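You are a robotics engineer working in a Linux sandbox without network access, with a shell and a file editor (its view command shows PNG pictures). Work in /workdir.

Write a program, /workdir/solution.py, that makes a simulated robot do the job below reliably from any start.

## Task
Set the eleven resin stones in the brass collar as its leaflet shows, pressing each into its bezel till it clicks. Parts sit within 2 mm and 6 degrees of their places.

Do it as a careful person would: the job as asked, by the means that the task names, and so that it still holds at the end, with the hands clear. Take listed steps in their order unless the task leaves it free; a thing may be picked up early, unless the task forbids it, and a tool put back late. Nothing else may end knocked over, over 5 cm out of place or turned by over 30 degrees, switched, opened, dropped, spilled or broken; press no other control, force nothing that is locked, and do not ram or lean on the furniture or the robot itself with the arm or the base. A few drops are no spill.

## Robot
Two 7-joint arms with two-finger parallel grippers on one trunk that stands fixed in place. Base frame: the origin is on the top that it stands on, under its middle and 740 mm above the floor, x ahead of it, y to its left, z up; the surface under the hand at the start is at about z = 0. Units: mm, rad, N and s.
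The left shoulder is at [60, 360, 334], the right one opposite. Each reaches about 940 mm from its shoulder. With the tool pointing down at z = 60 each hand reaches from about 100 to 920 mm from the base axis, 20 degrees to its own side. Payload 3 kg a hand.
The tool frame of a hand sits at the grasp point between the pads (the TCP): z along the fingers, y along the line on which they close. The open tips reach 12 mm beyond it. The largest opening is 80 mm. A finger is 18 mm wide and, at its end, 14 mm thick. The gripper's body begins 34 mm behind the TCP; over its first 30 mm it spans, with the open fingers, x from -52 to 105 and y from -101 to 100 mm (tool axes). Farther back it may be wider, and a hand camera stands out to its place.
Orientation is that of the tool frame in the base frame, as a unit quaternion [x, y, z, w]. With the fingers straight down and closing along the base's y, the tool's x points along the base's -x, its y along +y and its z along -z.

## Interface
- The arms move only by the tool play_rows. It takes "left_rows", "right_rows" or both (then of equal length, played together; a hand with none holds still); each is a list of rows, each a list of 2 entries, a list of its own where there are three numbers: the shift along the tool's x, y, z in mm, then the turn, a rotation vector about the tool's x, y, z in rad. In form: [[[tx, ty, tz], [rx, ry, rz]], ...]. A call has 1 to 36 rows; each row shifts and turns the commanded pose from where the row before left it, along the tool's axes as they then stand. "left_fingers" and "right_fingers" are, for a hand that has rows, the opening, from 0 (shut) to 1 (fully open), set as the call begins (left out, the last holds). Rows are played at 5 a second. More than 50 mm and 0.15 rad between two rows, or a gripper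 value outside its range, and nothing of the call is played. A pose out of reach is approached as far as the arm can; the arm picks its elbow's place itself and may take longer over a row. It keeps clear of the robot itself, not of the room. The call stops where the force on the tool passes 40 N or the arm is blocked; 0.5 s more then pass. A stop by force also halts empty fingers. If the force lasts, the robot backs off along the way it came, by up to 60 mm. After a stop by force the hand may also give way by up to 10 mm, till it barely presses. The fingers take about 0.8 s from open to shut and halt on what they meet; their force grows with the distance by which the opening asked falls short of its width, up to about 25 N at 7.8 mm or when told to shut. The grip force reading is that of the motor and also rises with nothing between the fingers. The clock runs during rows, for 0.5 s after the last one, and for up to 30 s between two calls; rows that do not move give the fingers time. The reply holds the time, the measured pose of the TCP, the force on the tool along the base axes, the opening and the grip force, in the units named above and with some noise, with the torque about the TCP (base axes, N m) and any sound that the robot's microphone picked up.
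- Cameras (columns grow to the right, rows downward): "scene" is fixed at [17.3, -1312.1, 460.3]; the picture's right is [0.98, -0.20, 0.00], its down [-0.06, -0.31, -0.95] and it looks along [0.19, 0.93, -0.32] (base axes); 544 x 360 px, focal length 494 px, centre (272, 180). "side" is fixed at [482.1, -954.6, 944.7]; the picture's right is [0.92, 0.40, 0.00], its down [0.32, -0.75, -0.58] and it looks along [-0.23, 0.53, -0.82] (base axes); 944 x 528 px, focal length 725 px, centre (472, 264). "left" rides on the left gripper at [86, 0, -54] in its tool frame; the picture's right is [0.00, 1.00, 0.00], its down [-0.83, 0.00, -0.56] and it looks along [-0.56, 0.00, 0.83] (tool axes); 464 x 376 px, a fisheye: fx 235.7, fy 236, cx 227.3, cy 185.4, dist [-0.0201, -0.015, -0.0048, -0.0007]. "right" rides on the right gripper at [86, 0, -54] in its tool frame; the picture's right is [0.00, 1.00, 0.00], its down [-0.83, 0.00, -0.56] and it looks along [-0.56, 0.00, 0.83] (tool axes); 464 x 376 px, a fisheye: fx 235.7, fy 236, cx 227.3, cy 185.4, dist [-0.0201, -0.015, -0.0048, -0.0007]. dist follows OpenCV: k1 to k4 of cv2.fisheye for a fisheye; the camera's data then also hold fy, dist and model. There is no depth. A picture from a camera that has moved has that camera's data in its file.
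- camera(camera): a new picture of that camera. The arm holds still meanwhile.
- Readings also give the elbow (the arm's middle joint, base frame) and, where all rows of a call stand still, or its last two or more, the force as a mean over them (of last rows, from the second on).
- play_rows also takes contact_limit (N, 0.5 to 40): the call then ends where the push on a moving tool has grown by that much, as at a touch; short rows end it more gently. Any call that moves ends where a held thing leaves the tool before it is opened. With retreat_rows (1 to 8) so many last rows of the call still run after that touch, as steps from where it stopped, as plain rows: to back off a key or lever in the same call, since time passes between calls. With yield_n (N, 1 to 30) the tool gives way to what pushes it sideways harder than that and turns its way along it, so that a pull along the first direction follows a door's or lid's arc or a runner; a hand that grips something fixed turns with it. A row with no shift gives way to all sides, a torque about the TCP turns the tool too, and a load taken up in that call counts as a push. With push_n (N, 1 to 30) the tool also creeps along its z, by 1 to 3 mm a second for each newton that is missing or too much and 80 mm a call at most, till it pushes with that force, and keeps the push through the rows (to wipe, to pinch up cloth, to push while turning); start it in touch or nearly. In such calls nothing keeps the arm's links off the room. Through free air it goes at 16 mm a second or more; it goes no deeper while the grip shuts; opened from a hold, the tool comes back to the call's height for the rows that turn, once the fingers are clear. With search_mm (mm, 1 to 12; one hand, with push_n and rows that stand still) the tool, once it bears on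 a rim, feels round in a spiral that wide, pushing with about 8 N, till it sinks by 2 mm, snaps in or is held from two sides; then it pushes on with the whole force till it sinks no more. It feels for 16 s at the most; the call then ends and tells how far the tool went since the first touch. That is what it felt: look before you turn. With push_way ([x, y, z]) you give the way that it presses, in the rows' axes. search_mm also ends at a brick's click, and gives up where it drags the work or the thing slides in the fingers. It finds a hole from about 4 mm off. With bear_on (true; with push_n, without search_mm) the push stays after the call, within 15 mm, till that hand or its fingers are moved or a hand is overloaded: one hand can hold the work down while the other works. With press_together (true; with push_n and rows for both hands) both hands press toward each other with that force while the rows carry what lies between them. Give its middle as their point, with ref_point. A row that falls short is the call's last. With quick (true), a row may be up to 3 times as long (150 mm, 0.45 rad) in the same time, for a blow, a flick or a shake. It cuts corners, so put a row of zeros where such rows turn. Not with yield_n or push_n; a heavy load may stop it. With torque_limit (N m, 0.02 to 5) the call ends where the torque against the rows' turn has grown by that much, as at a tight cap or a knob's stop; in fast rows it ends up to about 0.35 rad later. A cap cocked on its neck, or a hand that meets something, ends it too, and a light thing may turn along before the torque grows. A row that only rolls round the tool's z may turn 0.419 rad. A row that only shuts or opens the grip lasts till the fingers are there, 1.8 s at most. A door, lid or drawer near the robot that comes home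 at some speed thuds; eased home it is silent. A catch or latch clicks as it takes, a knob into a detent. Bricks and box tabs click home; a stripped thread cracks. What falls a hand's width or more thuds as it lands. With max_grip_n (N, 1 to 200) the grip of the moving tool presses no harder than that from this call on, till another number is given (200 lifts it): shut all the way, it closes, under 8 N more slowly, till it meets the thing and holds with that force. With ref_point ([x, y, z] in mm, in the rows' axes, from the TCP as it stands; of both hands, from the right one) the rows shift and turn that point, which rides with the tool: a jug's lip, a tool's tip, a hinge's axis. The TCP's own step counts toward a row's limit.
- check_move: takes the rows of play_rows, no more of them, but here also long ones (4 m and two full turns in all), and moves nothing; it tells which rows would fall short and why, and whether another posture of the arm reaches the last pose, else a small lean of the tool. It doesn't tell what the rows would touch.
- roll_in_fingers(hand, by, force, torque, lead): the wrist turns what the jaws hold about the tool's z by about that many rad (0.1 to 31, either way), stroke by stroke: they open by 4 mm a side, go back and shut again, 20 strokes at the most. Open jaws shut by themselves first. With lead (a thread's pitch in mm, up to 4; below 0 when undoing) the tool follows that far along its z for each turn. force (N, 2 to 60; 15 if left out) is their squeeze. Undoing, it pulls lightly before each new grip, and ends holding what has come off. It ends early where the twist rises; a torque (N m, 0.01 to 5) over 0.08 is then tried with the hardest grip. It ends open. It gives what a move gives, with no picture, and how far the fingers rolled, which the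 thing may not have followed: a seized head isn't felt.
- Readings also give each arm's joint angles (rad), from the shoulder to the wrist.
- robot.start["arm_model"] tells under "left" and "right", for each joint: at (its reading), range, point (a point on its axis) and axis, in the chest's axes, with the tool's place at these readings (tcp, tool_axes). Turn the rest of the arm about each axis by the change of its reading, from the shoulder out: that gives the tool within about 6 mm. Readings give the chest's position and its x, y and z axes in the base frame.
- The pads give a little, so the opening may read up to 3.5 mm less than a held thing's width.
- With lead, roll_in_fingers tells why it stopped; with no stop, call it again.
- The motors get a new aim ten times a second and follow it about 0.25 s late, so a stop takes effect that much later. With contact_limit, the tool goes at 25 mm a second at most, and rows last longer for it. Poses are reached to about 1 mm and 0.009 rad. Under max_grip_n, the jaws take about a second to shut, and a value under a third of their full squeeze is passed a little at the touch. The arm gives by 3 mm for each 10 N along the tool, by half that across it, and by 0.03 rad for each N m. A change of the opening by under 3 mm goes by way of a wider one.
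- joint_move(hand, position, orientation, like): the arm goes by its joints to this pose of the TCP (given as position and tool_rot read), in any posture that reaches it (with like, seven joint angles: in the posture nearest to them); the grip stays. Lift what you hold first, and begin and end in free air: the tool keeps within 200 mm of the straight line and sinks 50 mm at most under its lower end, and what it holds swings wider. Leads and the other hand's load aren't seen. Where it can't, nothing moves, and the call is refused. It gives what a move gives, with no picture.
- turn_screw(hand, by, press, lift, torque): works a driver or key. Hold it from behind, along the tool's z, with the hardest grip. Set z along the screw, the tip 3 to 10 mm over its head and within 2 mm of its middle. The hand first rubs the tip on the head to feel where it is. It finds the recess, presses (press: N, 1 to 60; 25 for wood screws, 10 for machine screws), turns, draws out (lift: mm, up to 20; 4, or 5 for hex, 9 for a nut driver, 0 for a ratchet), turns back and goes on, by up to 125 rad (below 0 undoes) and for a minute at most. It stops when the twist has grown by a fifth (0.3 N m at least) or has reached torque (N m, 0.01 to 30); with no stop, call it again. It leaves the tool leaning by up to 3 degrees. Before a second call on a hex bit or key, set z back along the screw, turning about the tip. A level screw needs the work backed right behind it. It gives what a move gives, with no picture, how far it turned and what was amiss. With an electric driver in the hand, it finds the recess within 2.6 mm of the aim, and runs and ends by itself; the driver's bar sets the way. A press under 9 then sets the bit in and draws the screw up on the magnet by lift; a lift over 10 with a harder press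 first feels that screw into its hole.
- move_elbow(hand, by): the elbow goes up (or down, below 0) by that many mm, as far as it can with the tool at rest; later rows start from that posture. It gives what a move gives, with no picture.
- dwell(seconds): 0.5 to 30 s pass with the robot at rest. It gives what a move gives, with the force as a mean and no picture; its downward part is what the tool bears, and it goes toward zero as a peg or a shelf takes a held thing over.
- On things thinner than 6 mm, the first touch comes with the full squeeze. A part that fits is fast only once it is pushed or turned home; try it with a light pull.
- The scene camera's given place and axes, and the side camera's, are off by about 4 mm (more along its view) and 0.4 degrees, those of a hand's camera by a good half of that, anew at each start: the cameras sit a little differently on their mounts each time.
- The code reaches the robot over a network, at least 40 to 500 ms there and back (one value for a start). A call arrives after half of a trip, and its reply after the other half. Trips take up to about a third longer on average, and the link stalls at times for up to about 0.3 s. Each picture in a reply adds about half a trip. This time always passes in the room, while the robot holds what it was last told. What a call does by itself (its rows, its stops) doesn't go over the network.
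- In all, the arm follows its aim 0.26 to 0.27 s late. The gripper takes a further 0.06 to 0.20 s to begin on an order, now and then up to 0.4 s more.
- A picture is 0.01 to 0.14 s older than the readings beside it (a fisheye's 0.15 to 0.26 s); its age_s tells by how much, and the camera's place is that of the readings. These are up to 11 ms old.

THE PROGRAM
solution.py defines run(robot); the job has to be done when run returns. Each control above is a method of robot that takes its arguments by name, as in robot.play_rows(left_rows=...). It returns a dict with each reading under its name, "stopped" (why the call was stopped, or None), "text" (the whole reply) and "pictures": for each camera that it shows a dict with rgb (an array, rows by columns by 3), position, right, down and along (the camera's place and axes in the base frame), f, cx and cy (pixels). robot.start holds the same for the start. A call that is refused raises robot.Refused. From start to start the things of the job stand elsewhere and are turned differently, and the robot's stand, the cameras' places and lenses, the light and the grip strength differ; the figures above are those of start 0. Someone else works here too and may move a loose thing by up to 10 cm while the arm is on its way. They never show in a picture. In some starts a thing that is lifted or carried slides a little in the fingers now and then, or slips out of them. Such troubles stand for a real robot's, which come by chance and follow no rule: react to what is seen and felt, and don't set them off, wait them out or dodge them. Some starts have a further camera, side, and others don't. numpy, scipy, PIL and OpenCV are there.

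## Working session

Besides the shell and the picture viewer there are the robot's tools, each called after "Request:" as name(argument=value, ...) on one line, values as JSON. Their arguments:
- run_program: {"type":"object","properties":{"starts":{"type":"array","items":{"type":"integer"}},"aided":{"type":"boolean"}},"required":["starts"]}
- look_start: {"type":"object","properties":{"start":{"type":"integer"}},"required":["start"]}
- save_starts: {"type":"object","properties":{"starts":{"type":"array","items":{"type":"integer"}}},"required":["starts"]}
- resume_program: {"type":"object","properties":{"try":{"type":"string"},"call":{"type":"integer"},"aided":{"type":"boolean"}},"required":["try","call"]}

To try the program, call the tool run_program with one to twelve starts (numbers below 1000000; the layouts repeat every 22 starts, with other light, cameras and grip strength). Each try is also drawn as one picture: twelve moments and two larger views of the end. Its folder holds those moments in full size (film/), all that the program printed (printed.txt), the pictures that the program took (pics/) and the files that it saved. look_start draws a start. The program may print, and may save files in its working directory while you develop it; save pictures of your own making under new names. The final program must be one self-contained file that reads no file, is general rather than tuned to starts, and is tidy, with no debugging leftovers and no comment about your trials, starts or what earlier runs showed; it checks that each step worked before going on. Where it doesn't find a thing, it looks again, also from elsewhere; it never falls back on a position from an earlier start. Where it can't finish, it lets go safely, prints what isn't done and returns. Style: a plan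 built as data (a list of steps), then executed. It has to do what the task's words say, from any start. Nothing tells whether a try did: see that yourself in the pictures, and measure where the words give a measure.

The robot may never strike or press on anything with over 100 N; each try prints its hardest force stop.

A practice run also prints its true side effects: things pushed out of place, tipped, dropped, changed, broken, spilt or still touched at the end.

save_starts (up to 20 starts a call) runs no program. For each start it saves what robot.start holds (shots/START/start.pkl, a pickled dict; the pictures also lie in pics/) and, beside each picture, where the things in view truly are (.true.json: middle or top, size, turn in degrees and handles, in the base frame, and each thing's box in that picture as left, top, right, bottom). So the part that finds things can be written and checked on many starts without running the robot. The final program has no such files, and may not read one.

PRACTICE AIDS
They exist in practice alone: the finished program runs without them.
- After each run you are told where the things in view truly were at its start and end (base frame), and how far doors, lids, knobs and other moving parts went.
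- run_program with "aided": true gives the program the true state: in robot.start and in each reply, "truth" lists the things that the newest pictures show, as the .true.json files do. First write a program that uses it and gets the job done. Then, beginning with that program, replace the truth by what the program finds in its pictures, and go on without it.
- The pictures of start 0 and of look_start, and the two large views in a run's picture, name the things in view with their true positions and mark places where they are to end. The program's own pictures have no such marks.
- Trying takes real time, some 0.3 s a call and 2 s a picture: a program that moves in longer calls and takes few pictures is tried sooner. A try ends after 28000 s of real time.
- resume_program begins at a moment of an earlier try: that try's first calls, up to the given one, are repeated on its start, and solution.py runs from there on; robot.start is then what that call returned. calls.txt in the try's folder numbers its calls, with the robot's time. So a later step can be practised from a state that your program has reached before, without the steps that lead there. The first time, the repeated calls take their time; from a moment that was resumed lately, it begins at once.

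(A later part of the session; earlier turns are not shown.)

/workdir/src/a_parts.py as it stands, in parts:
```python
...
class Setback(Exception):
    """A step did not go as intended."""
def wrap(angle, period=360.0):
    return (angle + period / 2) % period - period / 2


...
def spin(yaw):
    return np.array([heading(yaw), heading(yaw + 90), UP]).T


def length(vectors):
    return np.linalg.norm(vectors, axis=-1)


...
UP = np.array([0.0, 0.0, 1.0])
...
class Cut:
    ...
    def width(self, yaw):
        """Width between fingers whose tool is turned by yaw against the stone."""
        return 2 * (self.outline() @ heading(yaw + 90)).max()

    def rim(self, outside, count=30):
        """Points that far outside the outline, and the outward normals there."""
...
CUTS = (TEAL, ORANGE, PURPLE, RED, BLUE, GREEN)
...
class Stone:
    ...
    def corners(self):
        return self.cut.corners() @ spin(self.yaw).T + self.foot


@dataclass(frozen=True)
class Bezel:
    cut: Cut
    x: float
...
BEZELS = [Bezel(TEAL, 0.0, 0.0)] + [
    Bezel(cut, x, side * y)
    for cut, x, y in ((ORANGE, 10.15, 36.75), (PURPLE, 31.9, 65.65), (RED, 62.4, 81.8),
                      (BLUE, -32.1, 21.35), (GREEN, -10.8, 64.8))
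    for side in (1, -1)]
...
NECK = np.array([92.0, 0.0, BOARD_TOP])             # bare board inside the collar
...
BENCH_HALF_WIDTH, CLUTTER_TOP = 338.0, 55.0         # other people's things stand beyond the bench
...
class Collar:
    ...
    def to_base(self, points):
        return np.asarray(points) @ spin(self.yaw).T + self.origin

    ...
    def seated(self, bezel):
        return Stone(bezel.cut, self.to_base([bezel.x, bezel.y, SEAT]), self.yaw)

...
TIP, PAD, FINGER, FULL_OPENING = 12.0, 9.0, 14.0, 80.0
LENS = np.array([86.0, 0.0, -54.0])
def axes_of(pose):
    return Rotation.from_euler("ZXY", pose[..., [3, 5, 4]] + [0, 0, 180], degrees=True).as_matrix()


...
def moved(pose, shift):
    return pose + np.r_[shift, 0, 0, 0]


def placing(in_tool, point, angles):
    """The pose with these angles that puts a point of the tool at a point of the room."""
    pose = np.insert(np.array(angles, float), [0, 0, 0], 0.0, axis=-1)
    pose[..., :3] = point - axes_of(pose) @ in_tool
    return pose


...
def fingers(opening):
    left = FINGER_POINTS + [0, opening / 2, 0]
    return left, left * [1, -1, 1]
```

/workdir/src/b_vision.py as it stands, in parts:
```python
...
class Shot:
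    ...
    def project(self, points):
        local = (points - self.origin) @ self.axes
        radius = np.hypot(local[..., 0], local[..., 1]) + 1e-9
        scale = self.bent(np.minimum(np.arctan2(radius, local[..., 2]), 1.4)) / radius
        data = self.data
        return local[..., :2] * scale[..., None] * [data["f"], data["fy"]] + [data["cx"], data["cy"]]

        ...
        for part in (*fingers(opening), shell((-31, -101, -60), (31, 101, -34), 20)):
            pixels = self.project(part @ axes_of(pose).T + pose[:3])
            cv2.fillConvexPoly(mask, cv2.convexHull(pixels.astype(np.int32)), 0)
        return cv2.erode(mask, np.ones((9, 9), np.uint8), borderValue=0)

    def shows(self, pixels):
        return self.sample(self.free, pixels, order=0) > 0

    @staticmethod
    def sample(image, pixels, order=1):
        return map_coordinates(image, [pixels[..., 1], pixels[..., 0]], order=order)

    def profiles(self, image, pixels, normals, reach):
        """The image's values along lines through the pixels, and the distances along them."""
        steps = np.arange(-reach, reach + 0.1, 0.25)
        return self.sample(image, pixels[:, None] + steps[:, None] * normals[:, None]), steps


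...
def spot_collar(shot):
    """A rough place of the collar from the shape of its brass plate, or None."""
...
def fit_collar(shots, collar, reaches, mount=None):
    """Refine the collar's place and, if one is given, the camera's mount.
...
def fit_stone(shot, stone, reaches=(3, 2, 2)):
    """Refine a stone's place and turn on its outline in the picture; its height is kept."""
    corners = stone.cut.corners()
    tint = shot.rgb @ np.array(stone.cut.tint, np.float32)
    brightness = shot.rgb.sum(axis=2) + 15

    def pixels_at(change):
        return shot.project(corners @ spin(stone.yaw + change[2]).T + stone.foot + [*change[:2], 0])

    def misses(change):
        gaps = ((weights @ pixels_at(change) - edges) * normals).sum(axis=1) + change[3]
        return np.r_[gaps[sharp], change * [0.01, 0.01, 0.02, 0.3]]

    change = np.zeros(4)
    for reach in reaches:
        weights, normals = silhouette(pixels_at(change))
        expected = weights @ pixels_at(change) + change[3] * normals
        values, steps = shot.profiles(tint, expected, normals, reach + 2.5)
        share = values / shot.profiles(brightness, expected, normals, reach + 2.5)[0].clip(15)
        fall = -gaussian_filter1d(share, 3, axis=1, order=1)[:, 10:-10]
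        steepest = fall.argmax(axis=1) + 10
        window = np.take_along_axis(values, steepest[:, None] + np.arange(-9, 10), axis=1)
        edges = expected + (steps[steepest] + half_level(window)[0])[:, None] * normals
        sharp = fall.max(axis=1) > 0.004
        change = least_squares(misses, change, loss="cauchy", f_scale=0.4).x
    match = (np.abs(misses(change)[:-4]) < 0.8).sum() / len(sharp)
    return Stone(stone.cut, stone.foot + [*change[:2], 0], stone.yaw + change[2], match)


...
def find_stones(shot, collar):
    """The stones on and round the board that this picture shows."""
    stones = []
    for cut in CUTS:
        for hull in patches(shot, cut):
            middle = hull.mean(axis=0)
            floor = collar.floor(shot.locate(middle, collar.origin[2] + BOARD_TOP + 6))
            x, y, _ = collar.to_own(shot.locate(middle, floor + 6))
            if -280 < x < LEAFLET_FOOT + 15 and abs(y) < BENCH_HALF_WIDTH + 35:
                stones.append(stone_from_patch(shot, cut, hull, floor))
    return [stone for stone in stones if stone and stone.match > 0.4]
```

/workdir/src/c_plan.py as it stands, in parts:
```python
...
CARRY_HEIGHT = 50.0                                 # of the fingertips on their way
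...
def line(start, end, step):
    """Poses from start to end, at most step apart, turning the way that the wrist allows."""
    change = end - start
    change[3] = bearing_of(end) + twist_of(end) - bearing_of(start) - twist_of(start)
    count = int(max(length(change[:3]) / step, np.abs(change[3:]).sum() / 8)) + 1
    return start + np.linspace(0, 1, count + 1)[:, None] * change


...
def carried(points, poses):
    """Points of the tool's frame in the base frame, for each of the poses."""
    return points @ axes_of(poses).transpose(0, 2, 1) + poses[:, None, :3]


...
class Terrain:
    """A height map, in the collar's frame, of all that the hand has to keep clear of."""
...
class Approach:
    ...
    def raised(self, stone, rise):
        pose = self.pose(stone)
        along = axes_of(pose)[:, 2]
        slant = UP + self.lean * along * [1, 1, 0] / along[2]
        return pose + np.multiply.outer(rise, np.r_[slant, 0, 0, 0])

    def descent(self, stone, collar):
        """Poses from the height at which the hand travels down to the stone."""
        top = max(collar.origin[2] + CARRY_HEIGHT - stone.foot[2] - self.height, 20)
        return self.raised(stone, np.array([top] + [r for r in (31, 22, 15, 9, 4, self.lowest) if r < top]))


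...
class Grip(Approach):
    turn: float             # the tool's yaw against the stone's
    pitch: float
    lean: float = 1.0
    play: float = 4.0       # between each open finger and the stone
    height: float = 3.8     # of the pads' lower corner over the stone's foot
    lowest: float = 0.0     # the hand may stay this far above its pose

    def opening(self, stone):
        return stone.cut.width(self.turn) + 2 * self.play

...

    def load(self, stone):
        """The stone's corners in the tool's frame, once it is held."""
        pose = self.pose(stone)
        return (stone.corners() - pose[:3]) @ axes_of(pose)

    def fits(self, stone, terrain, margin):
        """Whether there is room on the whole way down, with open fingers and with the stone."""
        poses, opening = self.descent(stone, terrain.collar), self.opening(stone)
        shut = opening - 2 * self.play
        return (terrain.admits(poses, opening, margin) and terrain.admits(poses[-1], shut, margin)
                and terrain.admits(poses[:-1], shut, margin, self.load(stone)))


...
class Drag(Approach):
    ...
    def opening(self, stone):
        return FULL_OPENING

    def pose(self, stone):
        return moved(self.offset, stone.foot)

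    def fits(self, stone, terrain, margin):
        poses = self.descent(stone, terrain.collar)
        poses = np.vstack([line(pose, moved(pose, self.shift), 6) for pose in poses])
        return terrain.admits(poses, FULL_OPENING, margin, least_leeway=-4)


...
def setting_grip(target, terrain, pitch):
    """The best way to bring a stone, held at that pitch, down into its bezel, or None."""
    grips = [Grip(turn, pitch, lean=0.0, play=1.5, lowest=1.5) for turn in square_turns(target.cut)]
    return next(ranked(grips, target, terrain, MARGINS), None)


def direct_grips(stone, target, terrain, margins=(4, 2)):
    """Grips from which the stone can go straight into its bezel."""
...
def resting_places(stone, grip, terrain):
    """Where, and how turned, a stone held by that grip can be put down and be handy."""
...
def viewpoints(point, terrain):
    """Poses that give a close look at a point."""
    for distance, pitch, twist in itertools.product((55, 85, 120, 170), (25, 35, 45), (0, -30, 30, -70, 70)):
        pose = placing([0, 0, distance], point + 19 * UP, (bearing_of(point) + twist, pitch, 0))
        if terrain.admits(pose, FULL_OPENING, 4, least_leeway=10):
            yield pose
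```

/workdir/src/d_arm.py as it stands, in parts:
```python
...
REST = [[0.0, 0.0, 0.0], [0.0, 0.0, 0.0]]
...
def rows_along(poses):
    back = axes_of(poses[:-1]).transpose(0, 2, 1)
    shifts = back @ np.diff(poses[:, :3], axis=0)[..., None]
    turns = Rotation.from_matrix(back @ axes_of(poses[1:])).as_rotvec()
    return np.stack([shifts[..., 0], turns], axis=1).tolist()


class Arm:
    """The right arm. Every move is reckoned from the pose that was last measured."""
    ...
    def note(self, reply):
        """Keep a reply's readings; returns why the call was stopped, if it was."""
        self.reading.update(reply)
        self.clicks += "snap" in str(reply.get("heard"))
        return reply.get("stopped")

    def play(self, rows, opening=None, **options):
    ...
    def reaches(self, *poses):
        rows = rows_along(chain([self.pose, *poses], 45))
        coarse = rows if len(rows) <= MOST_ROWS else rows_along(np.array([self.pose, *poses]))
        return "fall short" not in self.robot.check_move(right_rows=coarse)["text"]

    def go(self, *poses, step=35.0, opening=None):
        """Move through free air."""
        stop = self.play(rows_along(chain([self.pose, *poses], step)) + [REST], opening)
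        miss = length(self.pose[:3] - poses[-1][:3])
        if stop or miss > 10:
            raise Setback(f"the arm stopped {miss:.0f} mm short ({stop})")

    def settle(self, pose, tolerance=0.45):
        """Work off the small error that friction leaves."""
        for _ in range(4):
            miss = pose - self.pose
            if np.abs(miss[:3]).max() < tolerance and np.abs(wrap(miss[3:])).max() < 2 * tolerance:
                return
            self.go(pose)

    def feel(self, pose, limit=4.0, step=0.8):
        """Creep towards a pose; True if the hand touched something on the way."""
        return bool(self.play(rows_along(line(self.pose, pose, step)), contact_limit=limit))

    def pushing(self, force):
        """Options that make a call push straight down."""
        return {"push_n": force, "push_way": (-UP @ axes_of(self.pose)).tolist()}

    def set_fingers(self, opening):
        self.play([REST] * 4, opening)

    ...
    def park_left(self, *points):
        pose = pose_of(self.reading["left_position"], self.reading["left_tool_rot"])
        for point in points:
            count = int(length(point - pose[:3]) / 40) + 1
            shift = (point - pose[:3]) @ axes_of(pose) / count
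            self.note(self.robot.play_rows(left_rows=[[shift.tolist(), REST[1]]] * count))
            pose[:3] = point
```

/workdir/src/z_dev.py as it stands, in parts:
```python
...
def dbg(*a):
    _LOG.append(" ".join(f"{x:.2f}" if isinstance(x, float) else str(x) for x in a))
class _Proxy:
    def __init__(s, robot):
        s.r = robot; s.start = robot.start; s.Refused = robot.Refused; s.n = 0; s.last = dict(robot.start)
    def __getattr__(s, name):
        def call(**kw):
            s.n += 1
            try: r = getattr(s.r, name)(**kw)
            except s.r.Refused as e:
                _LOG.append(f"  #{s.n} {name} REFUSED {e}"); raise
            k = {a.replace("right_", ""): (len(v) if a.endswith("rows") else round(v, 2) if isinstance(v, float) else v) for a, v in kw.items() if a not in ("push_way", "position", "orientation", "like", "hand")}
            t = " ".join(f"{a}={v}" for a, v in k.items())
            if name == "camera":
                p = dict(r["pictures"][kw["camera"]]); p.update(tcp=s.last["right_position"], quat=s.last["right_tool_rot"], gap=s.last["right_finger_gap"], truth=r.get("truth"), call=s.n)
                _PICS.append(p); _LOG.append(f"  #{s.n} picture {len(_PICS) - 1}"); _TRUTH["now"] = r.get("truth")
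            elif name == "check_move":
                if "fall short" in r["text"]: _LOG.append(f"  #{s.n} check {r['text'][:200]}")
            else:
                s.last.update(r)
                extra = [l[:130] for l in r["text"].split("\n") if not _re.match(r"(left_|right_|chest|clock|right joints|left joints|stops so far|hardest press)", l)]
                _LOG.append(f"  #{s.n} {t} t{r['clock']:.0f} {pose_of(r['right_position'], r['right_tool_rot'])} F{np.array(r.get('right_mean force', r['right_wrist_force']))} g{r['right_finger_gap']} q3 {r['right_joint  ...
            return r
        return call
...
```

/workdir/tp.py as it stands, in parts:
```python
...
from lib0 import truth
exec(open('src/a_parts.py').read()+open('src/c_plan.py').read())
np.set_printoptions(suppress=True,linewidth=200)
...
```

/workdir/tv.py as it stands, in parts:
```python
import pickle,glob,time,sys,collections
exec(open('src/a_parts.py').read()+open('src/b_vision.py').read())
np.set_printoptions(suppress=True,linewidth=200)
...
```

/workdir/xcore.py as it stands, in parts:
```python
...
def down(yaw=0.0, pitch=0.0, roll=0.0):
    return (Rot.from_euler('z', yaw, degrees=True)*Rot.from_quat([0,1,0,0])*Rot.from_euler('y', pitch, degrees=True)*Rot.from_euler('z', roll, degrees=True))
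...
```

```bash
cd /workdir && cat > src/e_job.py <<'EOF'


# The job ------------------------------------------------------------------------------------

HIGH_VIEWS = [np.array([385.0, y, 300.0, 0.0, 25.0, 0.0]) for y in (-300, -450, -130, 20)]
UPRIGHT_ARM = [0.2, -0.3, 0.0, 2.4, 0.0, 1.4, 0.2]     # joint angles with the elbow on top
ABOVE_BEZEL = 7.0       # of a stone's foot over its seat, for the last look
IN_BEZEL = 2.3          # a foot nearer to the seat than this has passed the rim


@dataclass(frozen=True)
class Load:
    """A stone in the fingers."""
    cut: Cut
    grip: Grip
    foot: np.ndarray    # in the tool's frame
    turn: float         # the tool's yaw against the stone's

    def at(self, pose):
        return Stone(self.cut, pose[:3] + axes_of(pose) @ self.foot, pose[3] - self.turn)

    def pose_for(self, foot, yaw):
        return placing(self.foot, foot, (yaw + self.turn, self.grip.pitch, 0))


class Job:
    def __init__(self, robot):
        self.arm = Arm(robot)
        self.collar = None
        self.loose = []     # stones that lie about
        self.done = []      # bezels that hold their stone
        self.load = None

    # Knowing where things are

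    def terrain(self, without=None, filled=None):
        stones = [stone for stone in self.loose if stone is not without]
        return Terrain(self.collar, stones + [self.collar.seated(b) for b in filled or self.done])

    def observe(self):
        """Take a picture and bring the list of loose stones up to date."""
        shot = self.arm.shot()
        taken = [self.collar.seated(bezel) for bezel in self.done]
        taken += [self.load.at(self.arm.pose)] if self.load else []
        seen = [stone for stone in find_stones(shot, self.collar) if not stone.among(taken, 9)]
        sure = [stone for stone in seen if shot.faces(stone)]
        kept = [stone for stone in self.loose if not shot.faces(stone) and not stone.among(sure, 16)]
        self.loose = sure + kept + [s for s in seen if not shot.faces(s) and not s.among(kept, 16)]
        dbg("seen", [f"{s.cut.name[:2]}{s.foot[:2]}{s.yaw:.0f}/{s.match:.2f}" for s in sure], "of", len(self.loose))  #DBG
        return shot

    def look_again(self, stone):
        self.observe()
        near = [other for other in self.loose if other.among([stone], 130)]
        if not near:
            raise Setback(f"the {stone.cut.name} stone is not where it was")
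        found = min(near, key=lambda other: length(other.foot - stone.foot))
        period = stone.cut.period
        found.yaw = stone.yaw + (wrap(found.yaw - stone.yaw, period) if period else 0)
        dbg_stone("look", found)  #DBG
        return found

    def view(self, x, y, height, yaw=0.0):
        """Bring the camera over a point of the collar's frame."""
        lens = self.collar.to_base([x, y, height])
        return self.travel(placing(LENS, lens, (self.collar.yaw + yaw, 25, 0)))

    # Getting about

    def travel(self, end, opening=None, then=()):
        """Go to a pose above the work, if there is a way there and on to further poses."""
        corners = self.load and self.load.cut.corners() + self.load.foot
        if self.load:
            corners = (self.load.at(end).corners() - end[:3]) @ axes_of(end)
        routes = self.terrain().routes(self.arm.pose, end, max(self.arm.gap, opening or 0), corners)
        for route in itertools.islice(routes, 3):
            if self.arm.reaches(*route, *then):
                self.arm.go(*route, opening=opening)
                return True
        return False

    def approach(self, stone, options):
        """Hover over a stone by one of the options, till a last picture agrees with the plan.

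        Returns the option, or None if none will do, and the stone as last seen.
        """
        for _ in range(4):
            for way in itertools.islice(options(stone, self.terrain(stone)), 15):
                if self.travel(way.descent(stone, self.collar)[0], way.opening(stone), way.work(stone)):
                    break
            else:
                return None, stone
            planned, stone = stone, self.look_again(stone)
            if length(stone.foot - planned.foot) < 4 and way.fits(stone, self.terrain(stone), 1):
                dbg("WAY", way)  #DBG
                return way, stone
        raise Setback(f"no two pictures of the {stone.cut.name} stone agree")

    def rise(self, lean=0.0):
        """Lift the fingertips to the height at which the hand travels."""
        pose = self.arm.pose
        lowest = carried(np.vstack(fingers(self.arm.gap)), pose[None])[..., 2].min()
        height = self.collar.origin[2] + CARRY_HEIGHT - lowest
        if height > 3:
            along = axes_of(pose)[:, 2]
            self.arm.go(moved(pose, height * (UP + lean * along * [1, 1, 0] / along[2])), step=12)

    # Handling a stone

    def pick(self, stone, grip):
        arm, pose = self.arm, grip.pose(stone)
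        arm.go(grip.raised(stone, 14))
        arm.settle(grip.raised(stone, 14), 0.8)
        if arm.feel(pose, limit=5, step=2.0) and arm.pose[2] > pose[2] + 2:
            raise Setback(f"the fingers met something beside the {stone.cut.name} stone")
        arm.settle(pose, 0.9)
        arm.set_fingers(0)
        self.loose.remove(stone)
        if not -5 < arm.gap - stone.cut.width(grip.turn) < 2.5:
            raise Setback(f"the fingers shut to {arm.gap:.0f} mm on the {stone.cut.name} stone")
        foot = (stone.foot - arm.pose[:3]) @ axes_of(arm.pose) * [1, 0, 1]
        turn = grip.turn + (0 if stone.cut.sides else wrap(arm.pose[3] - pose[3]))
        self.load = Load(stone.cut, grip, foot, turn)
        self.rise(grip.lean)
        self.check_load()

    def check_load(self):
        if self.arm.gap < 8:
            raise Setback(f"the {self.load.cut.name} stone slipped out of the fingers")

    def let_go(self, play, lean=0.0):
        self.arm.set_fingers(max(self.arm.gap, self.load.cut.width(self.load.turn)) + 2 * play)
        self.load = None
        self.rise(lean)

    def put_down(self, handy=lambda stone: True):
        """Lay the stone in the fingers on a free place of the mat."""
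        arm, load = self.arm, self.load
        places = resting_places(load.at(arm.pose), load.grip, self.terrain())
        for place in itertools.islice(filter(handy, places), 12):
            if self.travel(load.grip.descent(place, self.collar)[0], then=load.grip.work(place)):
                self.observe()
                if load.grip.fits(place, self.terrain(), 2):
                    break
        else:
            raise Setback(f"there is no place for the {load.cut.name} stone")
        self.check_load()
        arm.go(load.grip.raised(place, 10), step=15)
        arm.feel(load.pose_for(place.foot - 1.5 * UP, place.yaw), limit=3, step=1.0)
        self.let_go(load.grip.play, load.grip.lean)
        return self.look_again(place)

    def drag(self, stone, drag):
        arm, pose = self.arm, drag.pose(stone)
        arm.go(drag.raised(stone, 9), moved(pose, 3.5 * UP), step=12)
        arm.settle(moved(pose, 3.5 * UP), 0.8)
        if not arm.feel(moved(pose, -3 * UP), limit=2, step=0.5):
            raise Setback(f"the fingertip missed the {stone.cut.name} stone")
        arm.slide(drag.shift, force=3.0)
        self.rise(drag.lean)
        stone.foot = stone.foot + drag.shift
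        return self.look_again(stone)

    def direct_options(self, bezel, margins=(4, 2)):
        """The grips that lead from a stone into that bezel, once the earlier ones are filled."""
        filled = BEZELS[:BEZELS.index(bezel)]
        return lambda stone, known: direct_grips(
            stone, self.collar.seated(bezel), self.terrain(stone, filled), margins)

    def free(self, stone, bezel):
        """Move a stone, if need be, to where it can be gripped for that bezel."""
        def handy(stone, margins=(4, 2)):
            return any(self.direct_options(bezel, margins)(stone, None))

        if handy(stone, (4,)):
            return stone
        if not any(self.travel(pose) for pose in itertools.islice(viewpoints(stone.foot, self.terrain()), 6)):
            raise Setback(f"there is no close view of the {stone.cut.name} stone")
        stone = self.look_again(stone)
        for _ in range(6):
            if handy(stone):
                return stone
            grip, stone = self.approach(stone, rough_grips)
            if grip:
                self.pick(stone, grip)
                stone = self.put_down(lambda place: handy(place, (4,)))
                continue
            drag, stone = self.approach(stone, drags)
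            if not drag:
                break
            stone = self.drag(stone, drag)
        raise Setback(f"the {stone.cut.name} stone lies out of the hand's reach")

    def line_up(self, bezel):
        """Hold the stone just over its bezel, measuring both in the same picture."""
        arm, load = self.arm, self.load
        for _ in range(3):
            target = self.collar.seated(bezel)
            pose = self.load.pose_for(target.foot + ABOVE_BEZEL * UP, target.yaw)
            if length(pose[:3] - arm.pose[:3]) < 2.5:
                return
            arm.go(pose, step=10)
            arm.settle(pose, 0.8)
            self.check_load()
            shot = arm.shot()
            collar, _, agreeing = fit_collar([shot], self.collar, (4, 2, 2))
            dbg("collar", collar.origin, collar.yaw, agreeing)  #DBG
            if agreeing > 40:
                self.collar = collar
            expected = load.at(arm.pose)
            seen = fit_stone(shot, expected, (6, 4, 2, 2))
            dbg("held", (seen.foot - expected.foot) @ spin(arm.pose[3]), seen.yaw - expected.yaw, seen.match)  #DBG
            dbg_stone("expected", expected); dbg_stone("seen", seen)  #DBG
            if seen.match < 0.4:
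                raise Setback(f"the {load.cut.name} stone sits askew in the fingers")
            slip = wrap(seen.yaw - expected.yaw, load.cut.period or 360)
            self.load = replace(load, foot=(seen.foot - arm.pose[:3]) @ axes_of(arm.pose) * [1, 0, 1],
                                turn=load.turn - (slip / 2 if load.cut.period == 180 else 0))

    def insert(self, bezel):
        """Lower the stone into its bezel, feeling for the opening if it lands on the rim."""
        arm, target = self.arm, self.collar.seated(bezel)

        def height():
            return self.load.at(arm.pose).foot[2] - target.foot[2]

        arm.settle(self.load.pose_for(target.foot + 5 * UP, target.yaw))
        arm.feel(self.load.pose_for(target.foot - UP, target.yaw), limit=4, step=0.6)
        dbg("touch", self.load.at(arm.pose).foot - target.foot)  #DBG
        for radius in (2.5, 4):
            if height() > IN_BEZEL:
                arm.play([REST] * 3, search_mm=radius, **arm.pushing(14))
                dbg("searched", self.load.at(arm.pose).foot - target.foot)  #DBG
        self.check_load()
        if height() > IN_BEZEL + 0.7:
            raise Setback(f"the {bezel} stone does not go into its bezel")

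    def press(self, bezel):
        """Press the stone home with the shut fingertips."""
        arm, target = self.arm, self.collar.seated(bezel)
        top = target.foot + bezel.cut.height * UP
        above, below = (placing([-PAD, 0, TIP], top + rise * UP, (*arm.pose[3:5], 0)) for rise in (6, -2))
        arm.set_fingers(0)
        arm.go(above, step=10)
        arm.settle(above, 0.9)
        arm.feel(below, limit=16, step=0.5)
        proud = arm.pose[2] - below[2] - 2
        dbg("pressed", proud, arm.clicks)  #DBG
        self.rise()
        return proud

    # The steps of the plan

    def make_room(self):
        x, y, _ = self.arm.reading["left_position"]
        self.arm.park_left(np.array([x, y + 30, 400.0]), np.array([570.0, 260.0, 420.0]))
        self.arm.go_by_joints(HIGH_VIEWS[0], UPRIGHT_ARM)

    def find_collar(self):
        for pose in HIGH_VIEWS:
            self.arm.go(pose, opening=FULL_OPENING)
            shot = self.arm.shot()
            rough = spot_collar(shot)
            if rough:
                self.collar, _, agreeing = fit_collar([shot], rough, (4, 3, 2))
                if agreeing > 40:
                    return
        self.collar = None
        raise Setback("the collar is not in sight")

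    def feel_board(self):
        """Touch the board inside the collar to learn its height."""
        arm, spot = self.arm, self.collar.to_base(NECK - [25, 0, 0])
        hover, above, below = (placing([-PAD, 0, TIP], spot + rise * UP, (self.collar.yaw, 25, 0))
                               for rise in (40, 6, -5))
        if not self.travel(hover, opening=0):
            raise Setback("the board is out of reach")
        arm.go(above, step=12)
        touched = arm.feel(below, limit=2.5, step=0.6)
        offset = arm.pose[2] - below[2] - 5
        dbg("board", offset)  #DBG
        self.rise()
        if not touched or abs(offset) > 4:
            raise Setback("the board is not at the height expected")
        self.collar = replace(self.collar, origin=self.collar.origin + offset * UP)

    def calibrate(self):
        """Measure the collar and the camera's mount together, from several sides."""
        self.arm.set_fingers(FULL_OPENING)
        views = ((9, -45, 175, 60), (-11, 0, 175, 0), (9, 45, 175, -60), (10, 170, 290, 0), (10, -170, 290, 0))
        shots = [self.arm.shot() for view in views if self.view(*view)]
        collar, mount, agreeing = fit_collar(shots, self.collar, (7, 5, 3, 2), self.arm.mount)
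        dbg("calibrated", collar.origin, collar.yaw, mount, agreeing)  #DBG
        if len(shots) < 3 or agreeing < 60:
            raise Setback("the pictures of the collar do not agree")
        self.collar, self.arm.mount = collar, mount

    def survey(self):
        """Look over the bench until all the stones that are still to be set are known."""
        views = [(10, -170, 290), (0, 0, 290), (10, 170, 290)]
        further = [(x, y, 230) for x in (70, -50) for y in (260, 130, 0, -130, -260)]
        for k, view in enumerate(views + further):
            if k >= len(views) and not self.missing():
                return
            if self.view(*view):
                self.observe()
        if self.missing():
            raise Setback(f"a {self.missing()[0].name} stone is not in sight")

    def missing(self):
        return [cut for cut in CUTS if sum(stone.cut is cut for stone in self.loose)
                < sum(bezel.cut is cut and bezel not in self.done for bezel in BEZELS)]

    def candidates(self, cut):
        """The loose stones of that cut, as many as are needed, the surest first."""
        needed = sum(bezel.cut is cut and bezel not in self.done for bezel in BEZELS)
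        stones = sorted((stone for stone in self.loose if stone.cut is cut), key=lambda stone: -stone.match)
        if not stones:
            raise Setback(f"no {cut.name} stone is in sight")
        return stones[:needed]

    def lay_out(self, cut):
        bezel = [bezel for bezel in BEZELS if bezel.cut is cut][-1]
        for known in self.candidates(cut):
            self.free(min(self.candidates(cut), key=lambda stone: length(stone.foot - known.foot)), bezel)

    def set_stone(self, bezel):
        target = self.collar.seated(bezel)
        stone = min(self.candidates(bezel.cut), key=lambda stone: length(stone.foot - target.foot))
        grip, stone = self.approach(self.free(stone, bezel), self.direct_options(bezel))
        if not grip:
            raise Setback(f"there is no grip on the {bezel} stone")
        self.pick(stone, grip)
        setting = setting_grip(target, self.terrain(), grip.pitch)
        self.load = replace(self.load, turn=self.load.turn - grip.turn + setting.turn)
        if not self.travel(setting.descent(target, self.collar)[0]):
            raise Setback(f"there is no way to the {bezel} bezel")
        self.line_up(bezel)
        clicks = self.arm.clicks
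        self.insert(bezel)
        self.let_go(setting.play)
        proud = self.press(bezel)
        if self.arm.clicks == clicks and abs(proud) > 0.7:
            raise Setback(f"the {bezel} stone did not click")
        self.done.append(bezel)
        dbg("SET", bezel, self.arm.clicks - clicks)  #DBG

    def inspect(self):
        """Check in a picture that every bezel holds its stone."""
        if not self.view(10, 0, 190):
            raise Setback("there is no view of the collar")
        shot = self.arm.shot()
        for bezel in BEZELS:
            target = self.collar.seated(bezel)
            seen = fit_stone(shot, target)
            dbg("inspect", bezel, seen.foot - target.foot, seen.yaw - target.yaw, seen.match)  #DBG

    def withdraw(self):
        self.travel(HIGH_VIEWS[0])

    def recover(self):
        """After a setback: get the hand free and empty, and look where the stones are now."""
        if self.collar is None:
            return
        if self.load and self.arm.gap < 8:
            self.load = None
        if not self.load:
            self.arm.set_fingers(self.arm.gap + 6)
        self.rise()
        if self.load:
            self.put_down()
        self.survey()


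PLAN = [
    ("make room for the right arm", Job.make_room),
    ("find the collar", Job.find_collar),
    ("feel the board", Job.feel_board),
    ("measure the collar", Job.calibrate),
    ("find the stones", Job.survey),
    *[(f"lay out the {cut.name} stones", Job.lay_out, cut) for cut in CUTS],
    *[(f"set the {bezel} stone", Job.set_stone, bezel) for bezel in BEZELS],
    ("check the collar", Job.inspect),
    ("withdraw", Job.withdraw),
]
ATTEMPTS = 4


def run(robot):
    job = Job(robot)
    for number, (name, action, *arguments) in enumerate(PLAN):
        for attempt in range(ATTEMPTS):
            try:
                dbg("=====", name, attempt)  #DBG
                if attempt:
                    job.recover()
                action(job, *arguments)
                break
            except (Setback, robot.Refused) as setback:
                print(f"{name}: {setback}")
                dbg("SETBACK", setback)  #DBG
        else:
            print("Not done: " + "; ".join(step[0] for step in PLAN[number:]))
            return
    print("All eleven stones are set.")
EOF
python - <<'EOF'
def sub(f,a,b,n=1):
    s=open(f).read(); assert s.count(a)>=1,(f,a); open(f,'w').write(s.replace(a,b) if n==0 else s.replace(a,b,n))
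sub('src/a_parts.py','''        return self.cut.corners() @ spin(self.yaw).T + self.foot
''','''        return self.cut.corners() @ spin(self.yaw).T + self.foot

    def among(self, others, within):
        """Whether one of the others is of the same cut and lies that near."""
        return any(other.cut is self.cut and length(other.foot - self.foot) < within for other in others)
''')
sub('src/b_vision.py','''    @staticmethod
    def sample(''','''    def faces(self, stone):
        """Whether the picture shows all of the stone, and steeply enough to be trusted."""
        x, y, z = self.origin - stone.foot
        return np.hypot(x, y) < 0.8 * z and self.shows(self.project(stone.corners())).mean() > 0.8

    @staticmethod
    def sample(''')
sub('src/b_vision.py','abs(y) < BENCH_HALF_WIDTH + 35','abs(y) < BENCH_HALF_WIDTH + 5')
sub('src/c_plan.py','''    def load(self, stone):''','''    def work(self, stone):
        return [self.pose(stone)]

    def load(self, stone):''')
sub('src/c_plan.py','''        return moved(self.offset, stone.foot)
''','''        return moved(self.offset, stone.foot)

    def work(self, stone):
        return [self.pose(stone), moved(self.pose(stone), self.shift)]
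''')
sub('src/d_arm.py','''    def set_fingers(''','''    def slide(self, shift, force):
        """Move sideways while bearing down."""
        self.play([REST] * 3, **self.pushing(force))
        stop = self.play(rows_along(line(self.pose, moved(self.pose, shift), 3)), **self.pushing(force))
        if stop:
            raise Setback(f"the hand was held up ({stop})")

    def set_fingers(''')
sub('src/d_arm.py','''    def settle(''','''    def go_by_joints(self, pose, like):
        orientation = Rotation.from_matrix(axes_of(pose)).as_quat().tolist()
        self.note(self.robot.joint_move(hand="right", position=pose[:3].tolist(), orientation=orientation, like=like))

    def settle(''')
sub('src/e_job.py','''        corners = self.load and self.load.cut.corners() + self.load.foot
        if self.load:
            corners = (self.load.at(end).corners() - end[:3]) @ axes_of(end)
''','''        corners = (self.load.at(end).corners() - end[:3]) @ axes_of(end) if self.load else None
''')
sub('src/z_dev.py','class _Proxy:','''def dbg_stone(tag, s):
    T = [t for t in _TRUTH.get("now") or [] if t["name"].endswith("stone") and s.cut.name in t["name"]]
    if T:
        t = min(T, key=lambda t: length(np.array(t["centre"]) - s.foot))
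        dy = wrap(s.yaw - t["yaw"] - (90 if s.cut.name in ("teal", "purple", "green") else 0), s.cut.period) if s.cut.period else 0.0
        dbg(tag, s.cut.name, s.foot, "minus truth", s.foot - t["centre"] + [0, 0, 6], float(dy), s.match)
    else: dbg(tag, s.cut.name, s.foot, float(s.yaw), s.match)
class _Proxy:''')
EOF
cat > build.sh <<'EOF'
#!/bin/bash
cd /workdir
if [ "$1" = final ]; then cat src/[a-e]_*.py | grep -v '#DBG' > solution.py; else cat src/[a-e]_*.py src/z_dev.py > solution.py; fi
python -c "import solution" && wc -l solution.py
EOF
chmod +x build.sh; ./build.sh
```

```text
1362 solution.py
```

Request:
run_program(starts=[33], aided=true)

```text
start 33: the program ran to its end; ended at 572 s after 354 calls; force stops 0; side effects: none; picture: runs/013_start33/film.png
truly, at the start (base frame, mm): oval teal stone middle [336.0, -634.0, 6.0], turned -40.0 degrees; square orange stone middle [298.0, -160.0, 6.0], turned -37.0 degrees; square orange stone middle [308.0, -546.0, 6.0], turned -94.0 degrees; oval purple stone middle [265.0, -569.0, 6.0], turned -66.0 degrees; oval purple stone middle [288.0, -218.0, 6.0], turned -125.0 degrees; round red stone middle [209.0, -528.0, 6.0], turned -96.0 degrees; round red stone middle [411.0, -148.0, 6.0], turned -105.0 degrees; round blue stone middle [340.0, -209.0, 6.0], turned -65.0 degrees; round blue stone middle [136.0, -546.0, 6.0], turned -81.0 degrees; six-sided green stone middle [413.0, -192.0, 6.0], turned -71.0 degrees; six-sided green stone middle [160.0, -215.0, 6.0], turned -52.0 degrees; collar leaflet middle [592.0, -382.0, 133.0], turned -89.0 degrees; brass collar middle [358.0, -390.0, 23.0], turned -90.0 degrees; blue thread spool middle [475.0, 90.0, 18.0], turned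 -90.0 degrees; loom leaflet middle [614.0, 205.0, 133.0], turned -90.0 degrees; warp roller middle [373.0, 10.0, 12.0], turned -90.0 degrees
truly, at the end (base frame, mm): oval teal stone middle [301.0, -392.0, 30.0], turned -93.0 degrees; square orange stone middle [310.0, -355.0, 29.0], turned -89.0 degrees; square orange stone middle [311.0, -428.0, 29.0], turned -179.0 degrees; oval purple stone middle [334.0, -457.0, 30.0], turned -88.0 degrees; oval purple stone middle [332.0, -326.0, 30.0], turned -91.0 degrees; round red stone middle [364.0, -473.0, 30.0], turned -84.0 degrees; round red stone middle [362.0, -309.0, 30.0], turned 134.0 degrees; round blue stone middle [268.0, -371.0, 30.0], turned -92.0 degrees; round blue stone middle [269.0, -413.0, 30.0], turned -19.0 degrees; six-sided green stone middle [291.0, -457.0, 29.0], turned -29.0 degrees; six-sided green stone middle [289.0, -327.0, 29.0], turned -149.0 degrees; brass collar middle [357.0, -391.0, 23.0], turned -89.0 degrees; collar leaflet middle [592.0, -382.0, 133.0], turned -89.0 degrees; loom leaflet middle [614.0, 205.0, 133.0], turned -90.0 degrees; comb bar middle [365.0, -50.0, 10.0], turned -90.0 degrees; white bead pot middle [475.0, 263.0, 16.0], turned -90.0 degrees
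set the right red stone: the fingers met something beside the red stone
All eleven stones are set.
```

View /workdir/runs/013_start33/film.png

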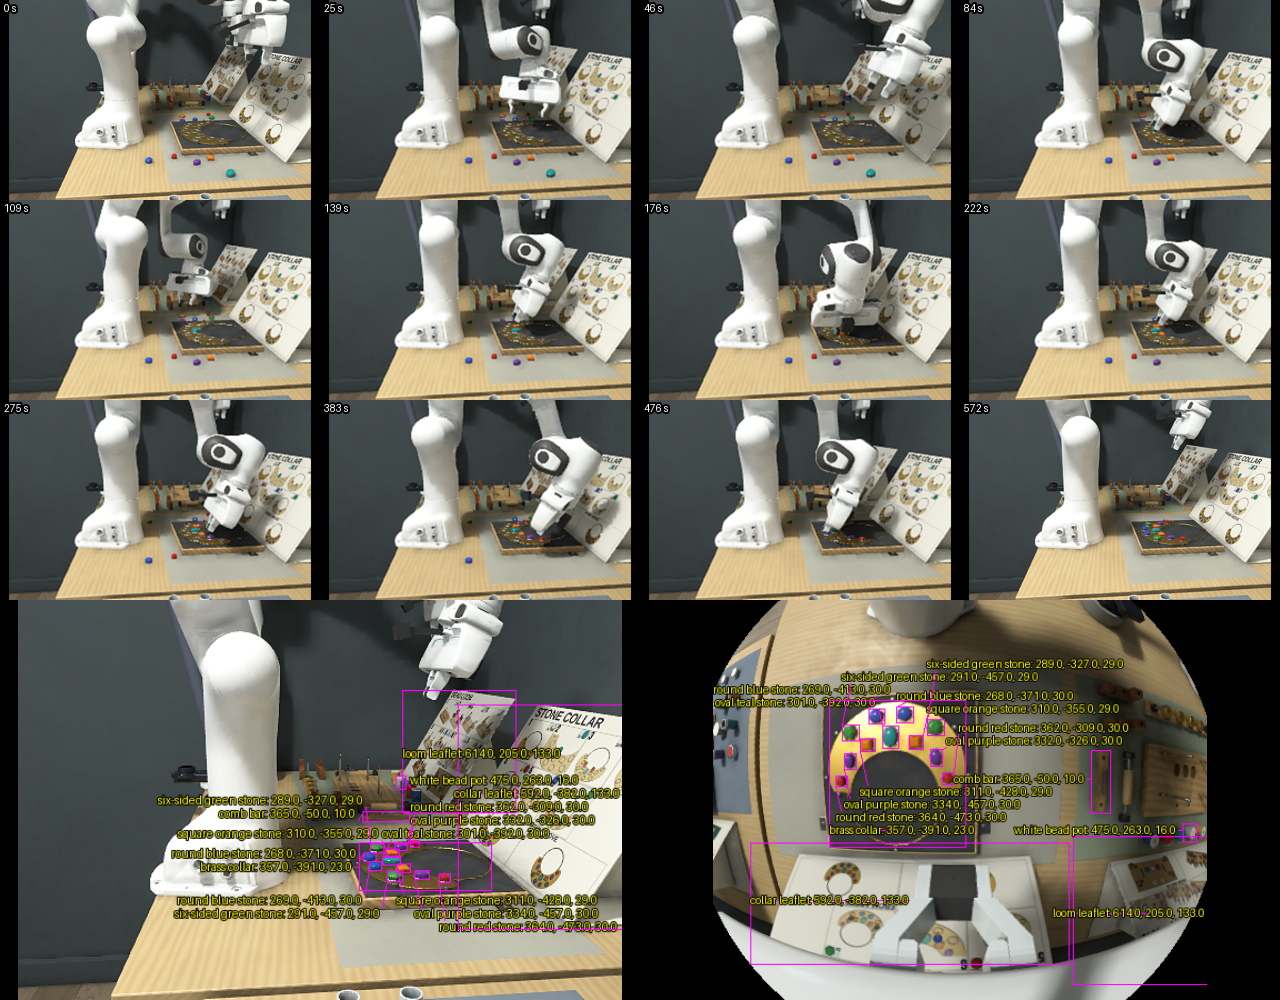

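```bash
cd /workdir && L=runs/013_start33/log.txt; tail -1 $L; sed -n '/set the middle teal/,/set the right orange/p' $L | cut -c1-200; grep -E '^(board|calib|collar|held|seen [a-z]|touch|searched|pressed|SET|inspect)' $L | cut -c1-130 | tail -95
```

```text
real time 376
===== set the middle teal stone 0
  #46 rows=16 fingers=0.37 t66 [ 350.2 -620.5   67.3   44.9   24.7   -0.2] F[ 0.  -0.4 -0.1] g30.3 q3 -0.4 
  #47 rows=1 t67 [ 350.2 -620.4   67.3   44.9   24.7   -0.2] F[ 0. -0.  0.] g30.3 q3 -0.4 
  #48 picture 9
seen ['te[ 336.7 -634.6]49/1.00', 'pu[ 265.3 -569.2]25/0.90'] of 11
look teal [ 336.7 -634.6    1.3] minus truth [ 0.7 -0.6  1.3] -0.79 1.00
WAY Grip(turn=np.float64(0.0), pitch=25, lean=1.0, play=4.0, height=3.8, lowest=0.0)
  #49 rows=3 t69 [ 341.8 -630.3   34.2   49.1   24.9    0.2] F[-0.4  1.   0. ] g30.3 q3 -0.4 
  #50 rows=2 t70 [ 340.  -630.6   34.2   49.1   25.3   -0.1] F[ 0.1  0.  -0.1] g30.3 q3 -0.4 
  #51 rows=8 contact_limit=5 t73 [ 334.4 -634.8   18.4   49.5   24.9    0.1] F[ 0.2  0.4 -0.3] g30.3 q3 -0.4 
  #52 rows=2 t74 [ 336.3 -634.8   19.9   49.2   25.1   -0.1] F[-0.4  1.1  0.3] g30.3 q3 -0.4 
  #53 rows=4 fingers=0.0 t76 [ 336.3 -634.8   19.9   49.2   25.1   -0.1] F[-0.2  0.3  0.3] g19.8 q3 -0.4 
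  #54 rows=6 t78 [ 350.6 -618.2   66.7   49.2   25.1   -0.1] F[-0.5 -0.6 -0.3] g19.7 q3 -0.4 
  #56 rows=10 t81 [ 300.3 -390.5   65.8   -0.1   25.     0.1] F[-0.2  0.7 -0.1] g19.7 q3 -0.1 
  #57 rows=3 t83 [ 302.  -390.7   50.    -0.1   25.    -0. ] F[0.8 0.  0.1] g19.7 q3 -0.1 
  #58 rows=1 t84 [ 301.9 -390.7   50.1   -0.1   25.    -0. ] F[-0.1  0.2 -0.1] g19.7 q3 -0.1 
  #59 picture 10
collar [ 301.8 -390.4    1.3] -0.07 169.00
held [-0.1 -0.1  0. ] 11.09 0.65
expected teal [ 302.4 -390.7   31.5] minus truth [0.4 0.3 0.5] -1.06 1.00
seen teal [ 302.2 -390.8   31.5] minus truth [0.2 0.2 0.5] 10.03 0.65
  #60 rows=2 t85 [ 301.  -390.8   47.6   -5.4   24.9   -0. ] F[ 0.5  0.2 -0.7] g19.7 q3 -0.1 
  #61 rows=2 t86 [ 302.5 -389.9   47.7   -5.8   25.3   -0. ] F[ 0.1 -0.1  0.8] g19.7 q3 -0.1 
  #62 rows=2 t88 [ 301.4 -390.    47.8   -5.8   24.9    0. ] F[-0.5  0.   0.3] g19.7 q3 -0.1 
  #63 rows=10 contact_limit=4 t90 [ 302.1 -390.5   45.4   -5.8   24.9    0. ] F[-0.4  0.1 -0.4] g19.7 q3 -0.1 stopped in row 7 (right hand): the force on the tool changed by as much as was asked; the 
touch [ 0.6 -0.1  2.5]
  #64 rows=3 search_mm=2.5 push_n=14 t92 [ 301.9 -390.4   43.    -5.6   25.     0.2] F[-2.1  0.8  8.8] g19.7 q3 -0.1 the right tool went since the first touch: [0.0, 0.0, -0.8] | stopped in row 3 (rig
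searched [0.4 0.  0.1]
  #65 rows=4 fingers=0.31 t94 [ 301.9 -390.4   43.    -5.6   25.     0.2] F[-0.1  0.2  0.2] g24.7 q3 -0.1 
  #66 rows=3 t95 [ 301.8 -390.6   66.2   -5.6   24.9    0.2] F[0.2 0.4 1.2] g24.7 q3 -0.1 
  #67 rows=4 fingers=0.0 t97 [ 301.8 -390.5   66.1   -5.6   25.     0.2] F[-0.1 -0.  -0. ] g0.0 q3 -0.1 
  #68 rows=2 t98 [ 298.3 -390.1   58.3   -5.6   25.     0.2] F[-0.2  0.1  0.6] g0.0 q3 -0.1 
  #69 rows=17 contact_limit=16 t102 [ 299.  -390.4   51.6   -5.6   24.7   -0.1] F[ 0.1  0.1 -0.6] g0.0 q3 -0.1 
pressed -0.39 0
  #70 rows=3 t104 [ 299.2 -389.9   64.7   -5.6   24.7   -0.1] F[ 0.1 -0.1  0.5] g0.0 q3 -0.1 
SET middle teal 0
===== set the left orange stone 0
  #72 rows=11 fingers=0.33 t109 [ 313.1 -144.5   64.2   52.2   24.9   -0.3] F[ 0.3  0.3 -0.1] g26.0 q3 0.3 
  #73 rows=1 t110 [ 313.1 -144.7   64.2   52.1   25.    -0.3] F[-0.  -0.1  0.1] g26.0 q3 0.3 
  #74 picture 11
seen ['or[ 299.5 -160.3]53/1.00', 'pu[ 288.9 -219.4]150/0.98', 'bl[ 341.4 -210.4]-0/0.85'] of 10
look orange [ 299.5 -160.3    1.3] minus truth [ 1.5 -0.3  1.3] -0.37 1.00
WAY Grip(turn=np.float64(0.0), pitch=25, lean=1.0, play=4.0, height=3.8, lowest=0.0)
  #75 rows=2 t112 [ 301.2 -155.5   35.3   53.    25.3    0.1] F[-0.1  0.  -0.3] g26.0 q3 0.3 
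  #76 rows=2 t113 [ 302.9 -155.6   33.9   52.7   24.7    0.3] F[0.6 0.5 0.2] g26.0 q3 0.3 
  #77 rows=8 contact_limit=5 t115 [ 299.1 -160.7   20.9   52.5   24.9   -0.2] F[-0.3  0.1 -0.2] g26.0 q3 0.3 
  #78 rows=2 t116 [ 299.3 -160.5   19.9   52.5   24.9   -0.2] F[ 0.1 -0.6  0.6] g26.0 q3 0.3 
  #79 rows=4 fingers=0.0 t118 [ 299.3 -160.6   19.9   52.5   24.9   -0.2] F[ 0.1 -0.2 -0. ] g16.8 q3 0.3 
  #80 rows=6 t120 [ 312.2 -143.7   66.1   52.6   25.2    0.2] F[ 0.3 -0.1  0.1] g16.8 q3 0.3 
  #82 rows=10 t124 [ 311.1 -353.2   64.6    0.    25.    -0.2] F[ 0.  -0.7 -0.2] g16.8 q3 0.0 
  #83 rows=3 t125 [ 311.3 -353.3   50.9    0.1   25.     0.2] F[-0.7 -0.2  0.1] g16.8 q3 0.0 
  #84 rows=2 t126 [ 311.1 -353.1   50.1   -0.4   25.    -0.2] F[0.7 1.4 0.4] g16.8 q3 0.0 
  #85 rows=1 t127 [ 311.1 -353.1   50.1   -0.4   25.    -0.2] F[-0.3 -0.2  0. ] g16.8 q3 0.0 
  #86 picture 12
collar [ 302.8 -391.     1.3] -0.14 179.00
held [ 1.2 -0.6  0. ] -0.10 0.90
expected orange [ 311.5 -353.2   31.5] minus truth [ 0.5 -0.2  1.5] -0.42 1.00
seen orange [ 312.7 -353.8   31.5] minus truth [ 1.7 -0.8  1.5] -0.53 0.90
  #87 rows=2 t129 [ 312.7 -354.4   47.7    0.1   24.7    0.2] F[ 0.3  0.4 -0.1] g16.8 q3 0.0 
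  #88 rows=2 t130 [ 312.  -354.1   47.6    0.    25.4   -0.1] F[-1.2  0.6  0.3] g16.8 q3 -0.0 
  #89 rows=2 t131 [ 310.8 -354.1   47.4   -0.4   25.    -0.2] F[-0.2  0.5 -0.2] g16.8 q3 0.0 
  #90 rows=2 t132 [ 312.  -354.8   48.1   -0.    24.8    0.1] F[-0.6 -0.6 -0.5] g16.8 q3 -0.0 
  #91 rows=11 contact_limit=4 t136 [ 311.1 -354.5   43.4   -0.    24.8    0.1] F[-0.1  0.5  0.1] g16.8 q3 -0.0 heard: snap | stopped in row 11 (right hand): the force on the tool changed by as much as
touch [-0.3 -0.1  0.5]
  #92 rows=4 fingers=0.26 t138 [ 311.  -355.6   43.1   -0.    24.8    0.1] F[-0.   0.4  0.1] g20.5 q3 -0.0 heard: snap
  #93 rows=3 t139 [ 311.5 -355.4   66.    -0.    24.8    0.1] F[ 0.3 -0.5 -0.5] g20.5 q3 -0.0 
  #94 rows=4 fingers=0.0 t141 [ 311.6 -355.4   65.9   -0.    24.8    0.1] F[-0.1 -0.   0.3] g0.0 q3 -0.0 
  #95 rows=2 t142 [ 309.8 -354.1   57.4   -0.    24.8    0.1] F[ 0.1  0.3 -0.1] g0.0 q3 -0.0 
  #96 rows=17 contact_limit=16 t146 [ 309.6 -354.3   50.2   -0.    24.8    0. ] F[-0.9  0.   3.5] g0.0 q3 0.0 
pressed -0.79 2
  #97 rows=3 t147 [ 309.9 -354.7   64.6   -0.    24.8    0.1] F[ 0.4 -1.5 -0.6] g0.0 q3 -0.0 
SET left orange 2
===== set the right orange stone 0
board 1.32
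calibrated [ 302.2 -390.3    1.3] -0.01 [ 0.7  2.   3.  -0.   0.  -0. ] 280.00
collar [ 301.8 -390.4    1.3] -0.07 169.00
held [-0.1 -0.1  0. ] 11.09 0.65
seen teal [ 302.2 -390.8   31.5] minus truth [0.2 0.2 0.5] 10.03 0.65
touch [ 0.6 -0.1  2.5]
searched [0.4 0.  0.1]
pressed -0.39 0
SET middle teal 0
collar [ 302.8 -391.     1.3] -0.14 179.00
held [ 1.2 -0.6  0. ] -0.10 0.90
seen orange [ 312.7 -353.8   31.5] minus truth [ 1.7 -0.8  1.5] -0.53 0.90
touch [-0.3 -0.1  0.5]
pressed -0.79 2
SET left orange 2
collar [ 302.2 -391.8    1.3] 0.30 211.00
held [-0.9  1.2  0. ] 0.60 0.83
seen orange [ 313.9 -427.3   30.7] minus truth [ 0.9 -1.3  0.7] 0.24 0.83
touch [-0.8 -0.5  0.1]
pressed -0.81 3
SET right orange 1
collar [ 302.3 -391.5    1.3] 0.19 206.00
held [ 0.7 -1.2  0. ] 1.24 0.58
seen purple [ 334.6 -326.5   31.2] minus truth [ 1.6 -0.5  1.2] 1.54 0.58
touch [0.2 0.5 0.4]
pressed -1.20 4
SET left purple 1
collar [ 302.3 -392.1    1.3] 0.48 227.00
held [ 0.7 -0.8  0. ] -0.24 0.67
seen purple [ 335.8 -458.4   31.5] minus truth [ 1.8 -0.4  0.5] -0.17 0.67
touch [0.2 0.2 2. ]
pressed -1.20 5
SET right purple 1
collar [ 301.8 -392.     1.3] 0.58 126.00
held [ 1.3 -0.2  0. ] 9.72 0.58
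seen red [ 365.1 -310.5   31.5] minus truth [ 1.1 -0.5  1.5] 0.00 0.58
touch [0.  0.4 0.5]
pressed -1.40 6
SET left red 1
SETBACK the fingers met something beside the red stone
collar [ 302.  -392.1    1.3] 0.60 172.00
held [1.1 1.4 0. ] -22.73 0.65
seen red [ 367.  -472.7   31.2] minus truth [ 3.  -0.7  1.2] 0.00 0.65
touch [ 0.5 -0.5  0.7]
pressed -1.21 7
SET right red 1
collar [ 300.9 -391.2    1.3] 0.50 25.00
held [ 0.1 -0.7  0. ] -5.99 0.60
seen blue [ 269.6 -371.4   30.7] minus truth [ 1.6 -0.4  0.7] 0.00 0.60
touch [0.  0.1 1.5]
pressed -1.30 8
SET left blue 1
collar [ 301.7 -392.3    1.3] 0.60 40.00
held [ 0.6 -0.5  0. ] 6.13 0.65
seen blue [ 270.3 -414.6   31.5] minus truth [ 1.3 -0.6  0.5] 0.00 0.65
touch [ 0.1 -0.   0.2]
pressed -0.88 9
SET right blue 1
collar [ 300.9 -391.9    1.3] 0.83 18.00
held [1.8 0.2 0. ] -0.17 0.67
seen green [ 292.6 -327.8   31.7] minus truth [ 1.6 -0.8  1.7] -0.60 0.67
touch [ 1.3 -0.2  0.2]
pressed -0.92 10
SET left green 1
collar [ 301.8 -391.7    1.3] 0.41 22.00
held [-0.4 -1.   0. ] -0.98 0.60
seen green [ 292.4 -458.6   31.5] minus truth [ 1.4 -0.6  0.5] -1.10 0.60
touch [ 0.1 -1.1  2.9]
searched [-0.2  0.7 -0.1]
pressed -0.91 11
SET right green 1
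inspect middle teal [-0.1 -0.1  0. ] -2.85 1.00
inspect left orange [-0.4  0.5  0. ] 0.23 0.98
inspect right orange [-0.1 -0.2  0. ] -1.02 0.77
inspect left purple [-0.3  0.7  0. ] 0.28 1.00
inspect right purple [ 0.9 -1.5  0. ] 6.01 0.79
inspect left red [0.3 1.  0. ] 0.66 0.96
inspect right red [ 0.4 -1.1  0. ] -13.72 0.79
inspect left blue [-1.2  0.   0. ] 8.06 0.79
inspect right blue [-0.7 -0.2  0. ] 10.52 0.75
inspect left green [-0.7  0.8  0. ] -0.29 0.85
inspect right green [-0.4 -1.   0. ] 0.46 0.83
```

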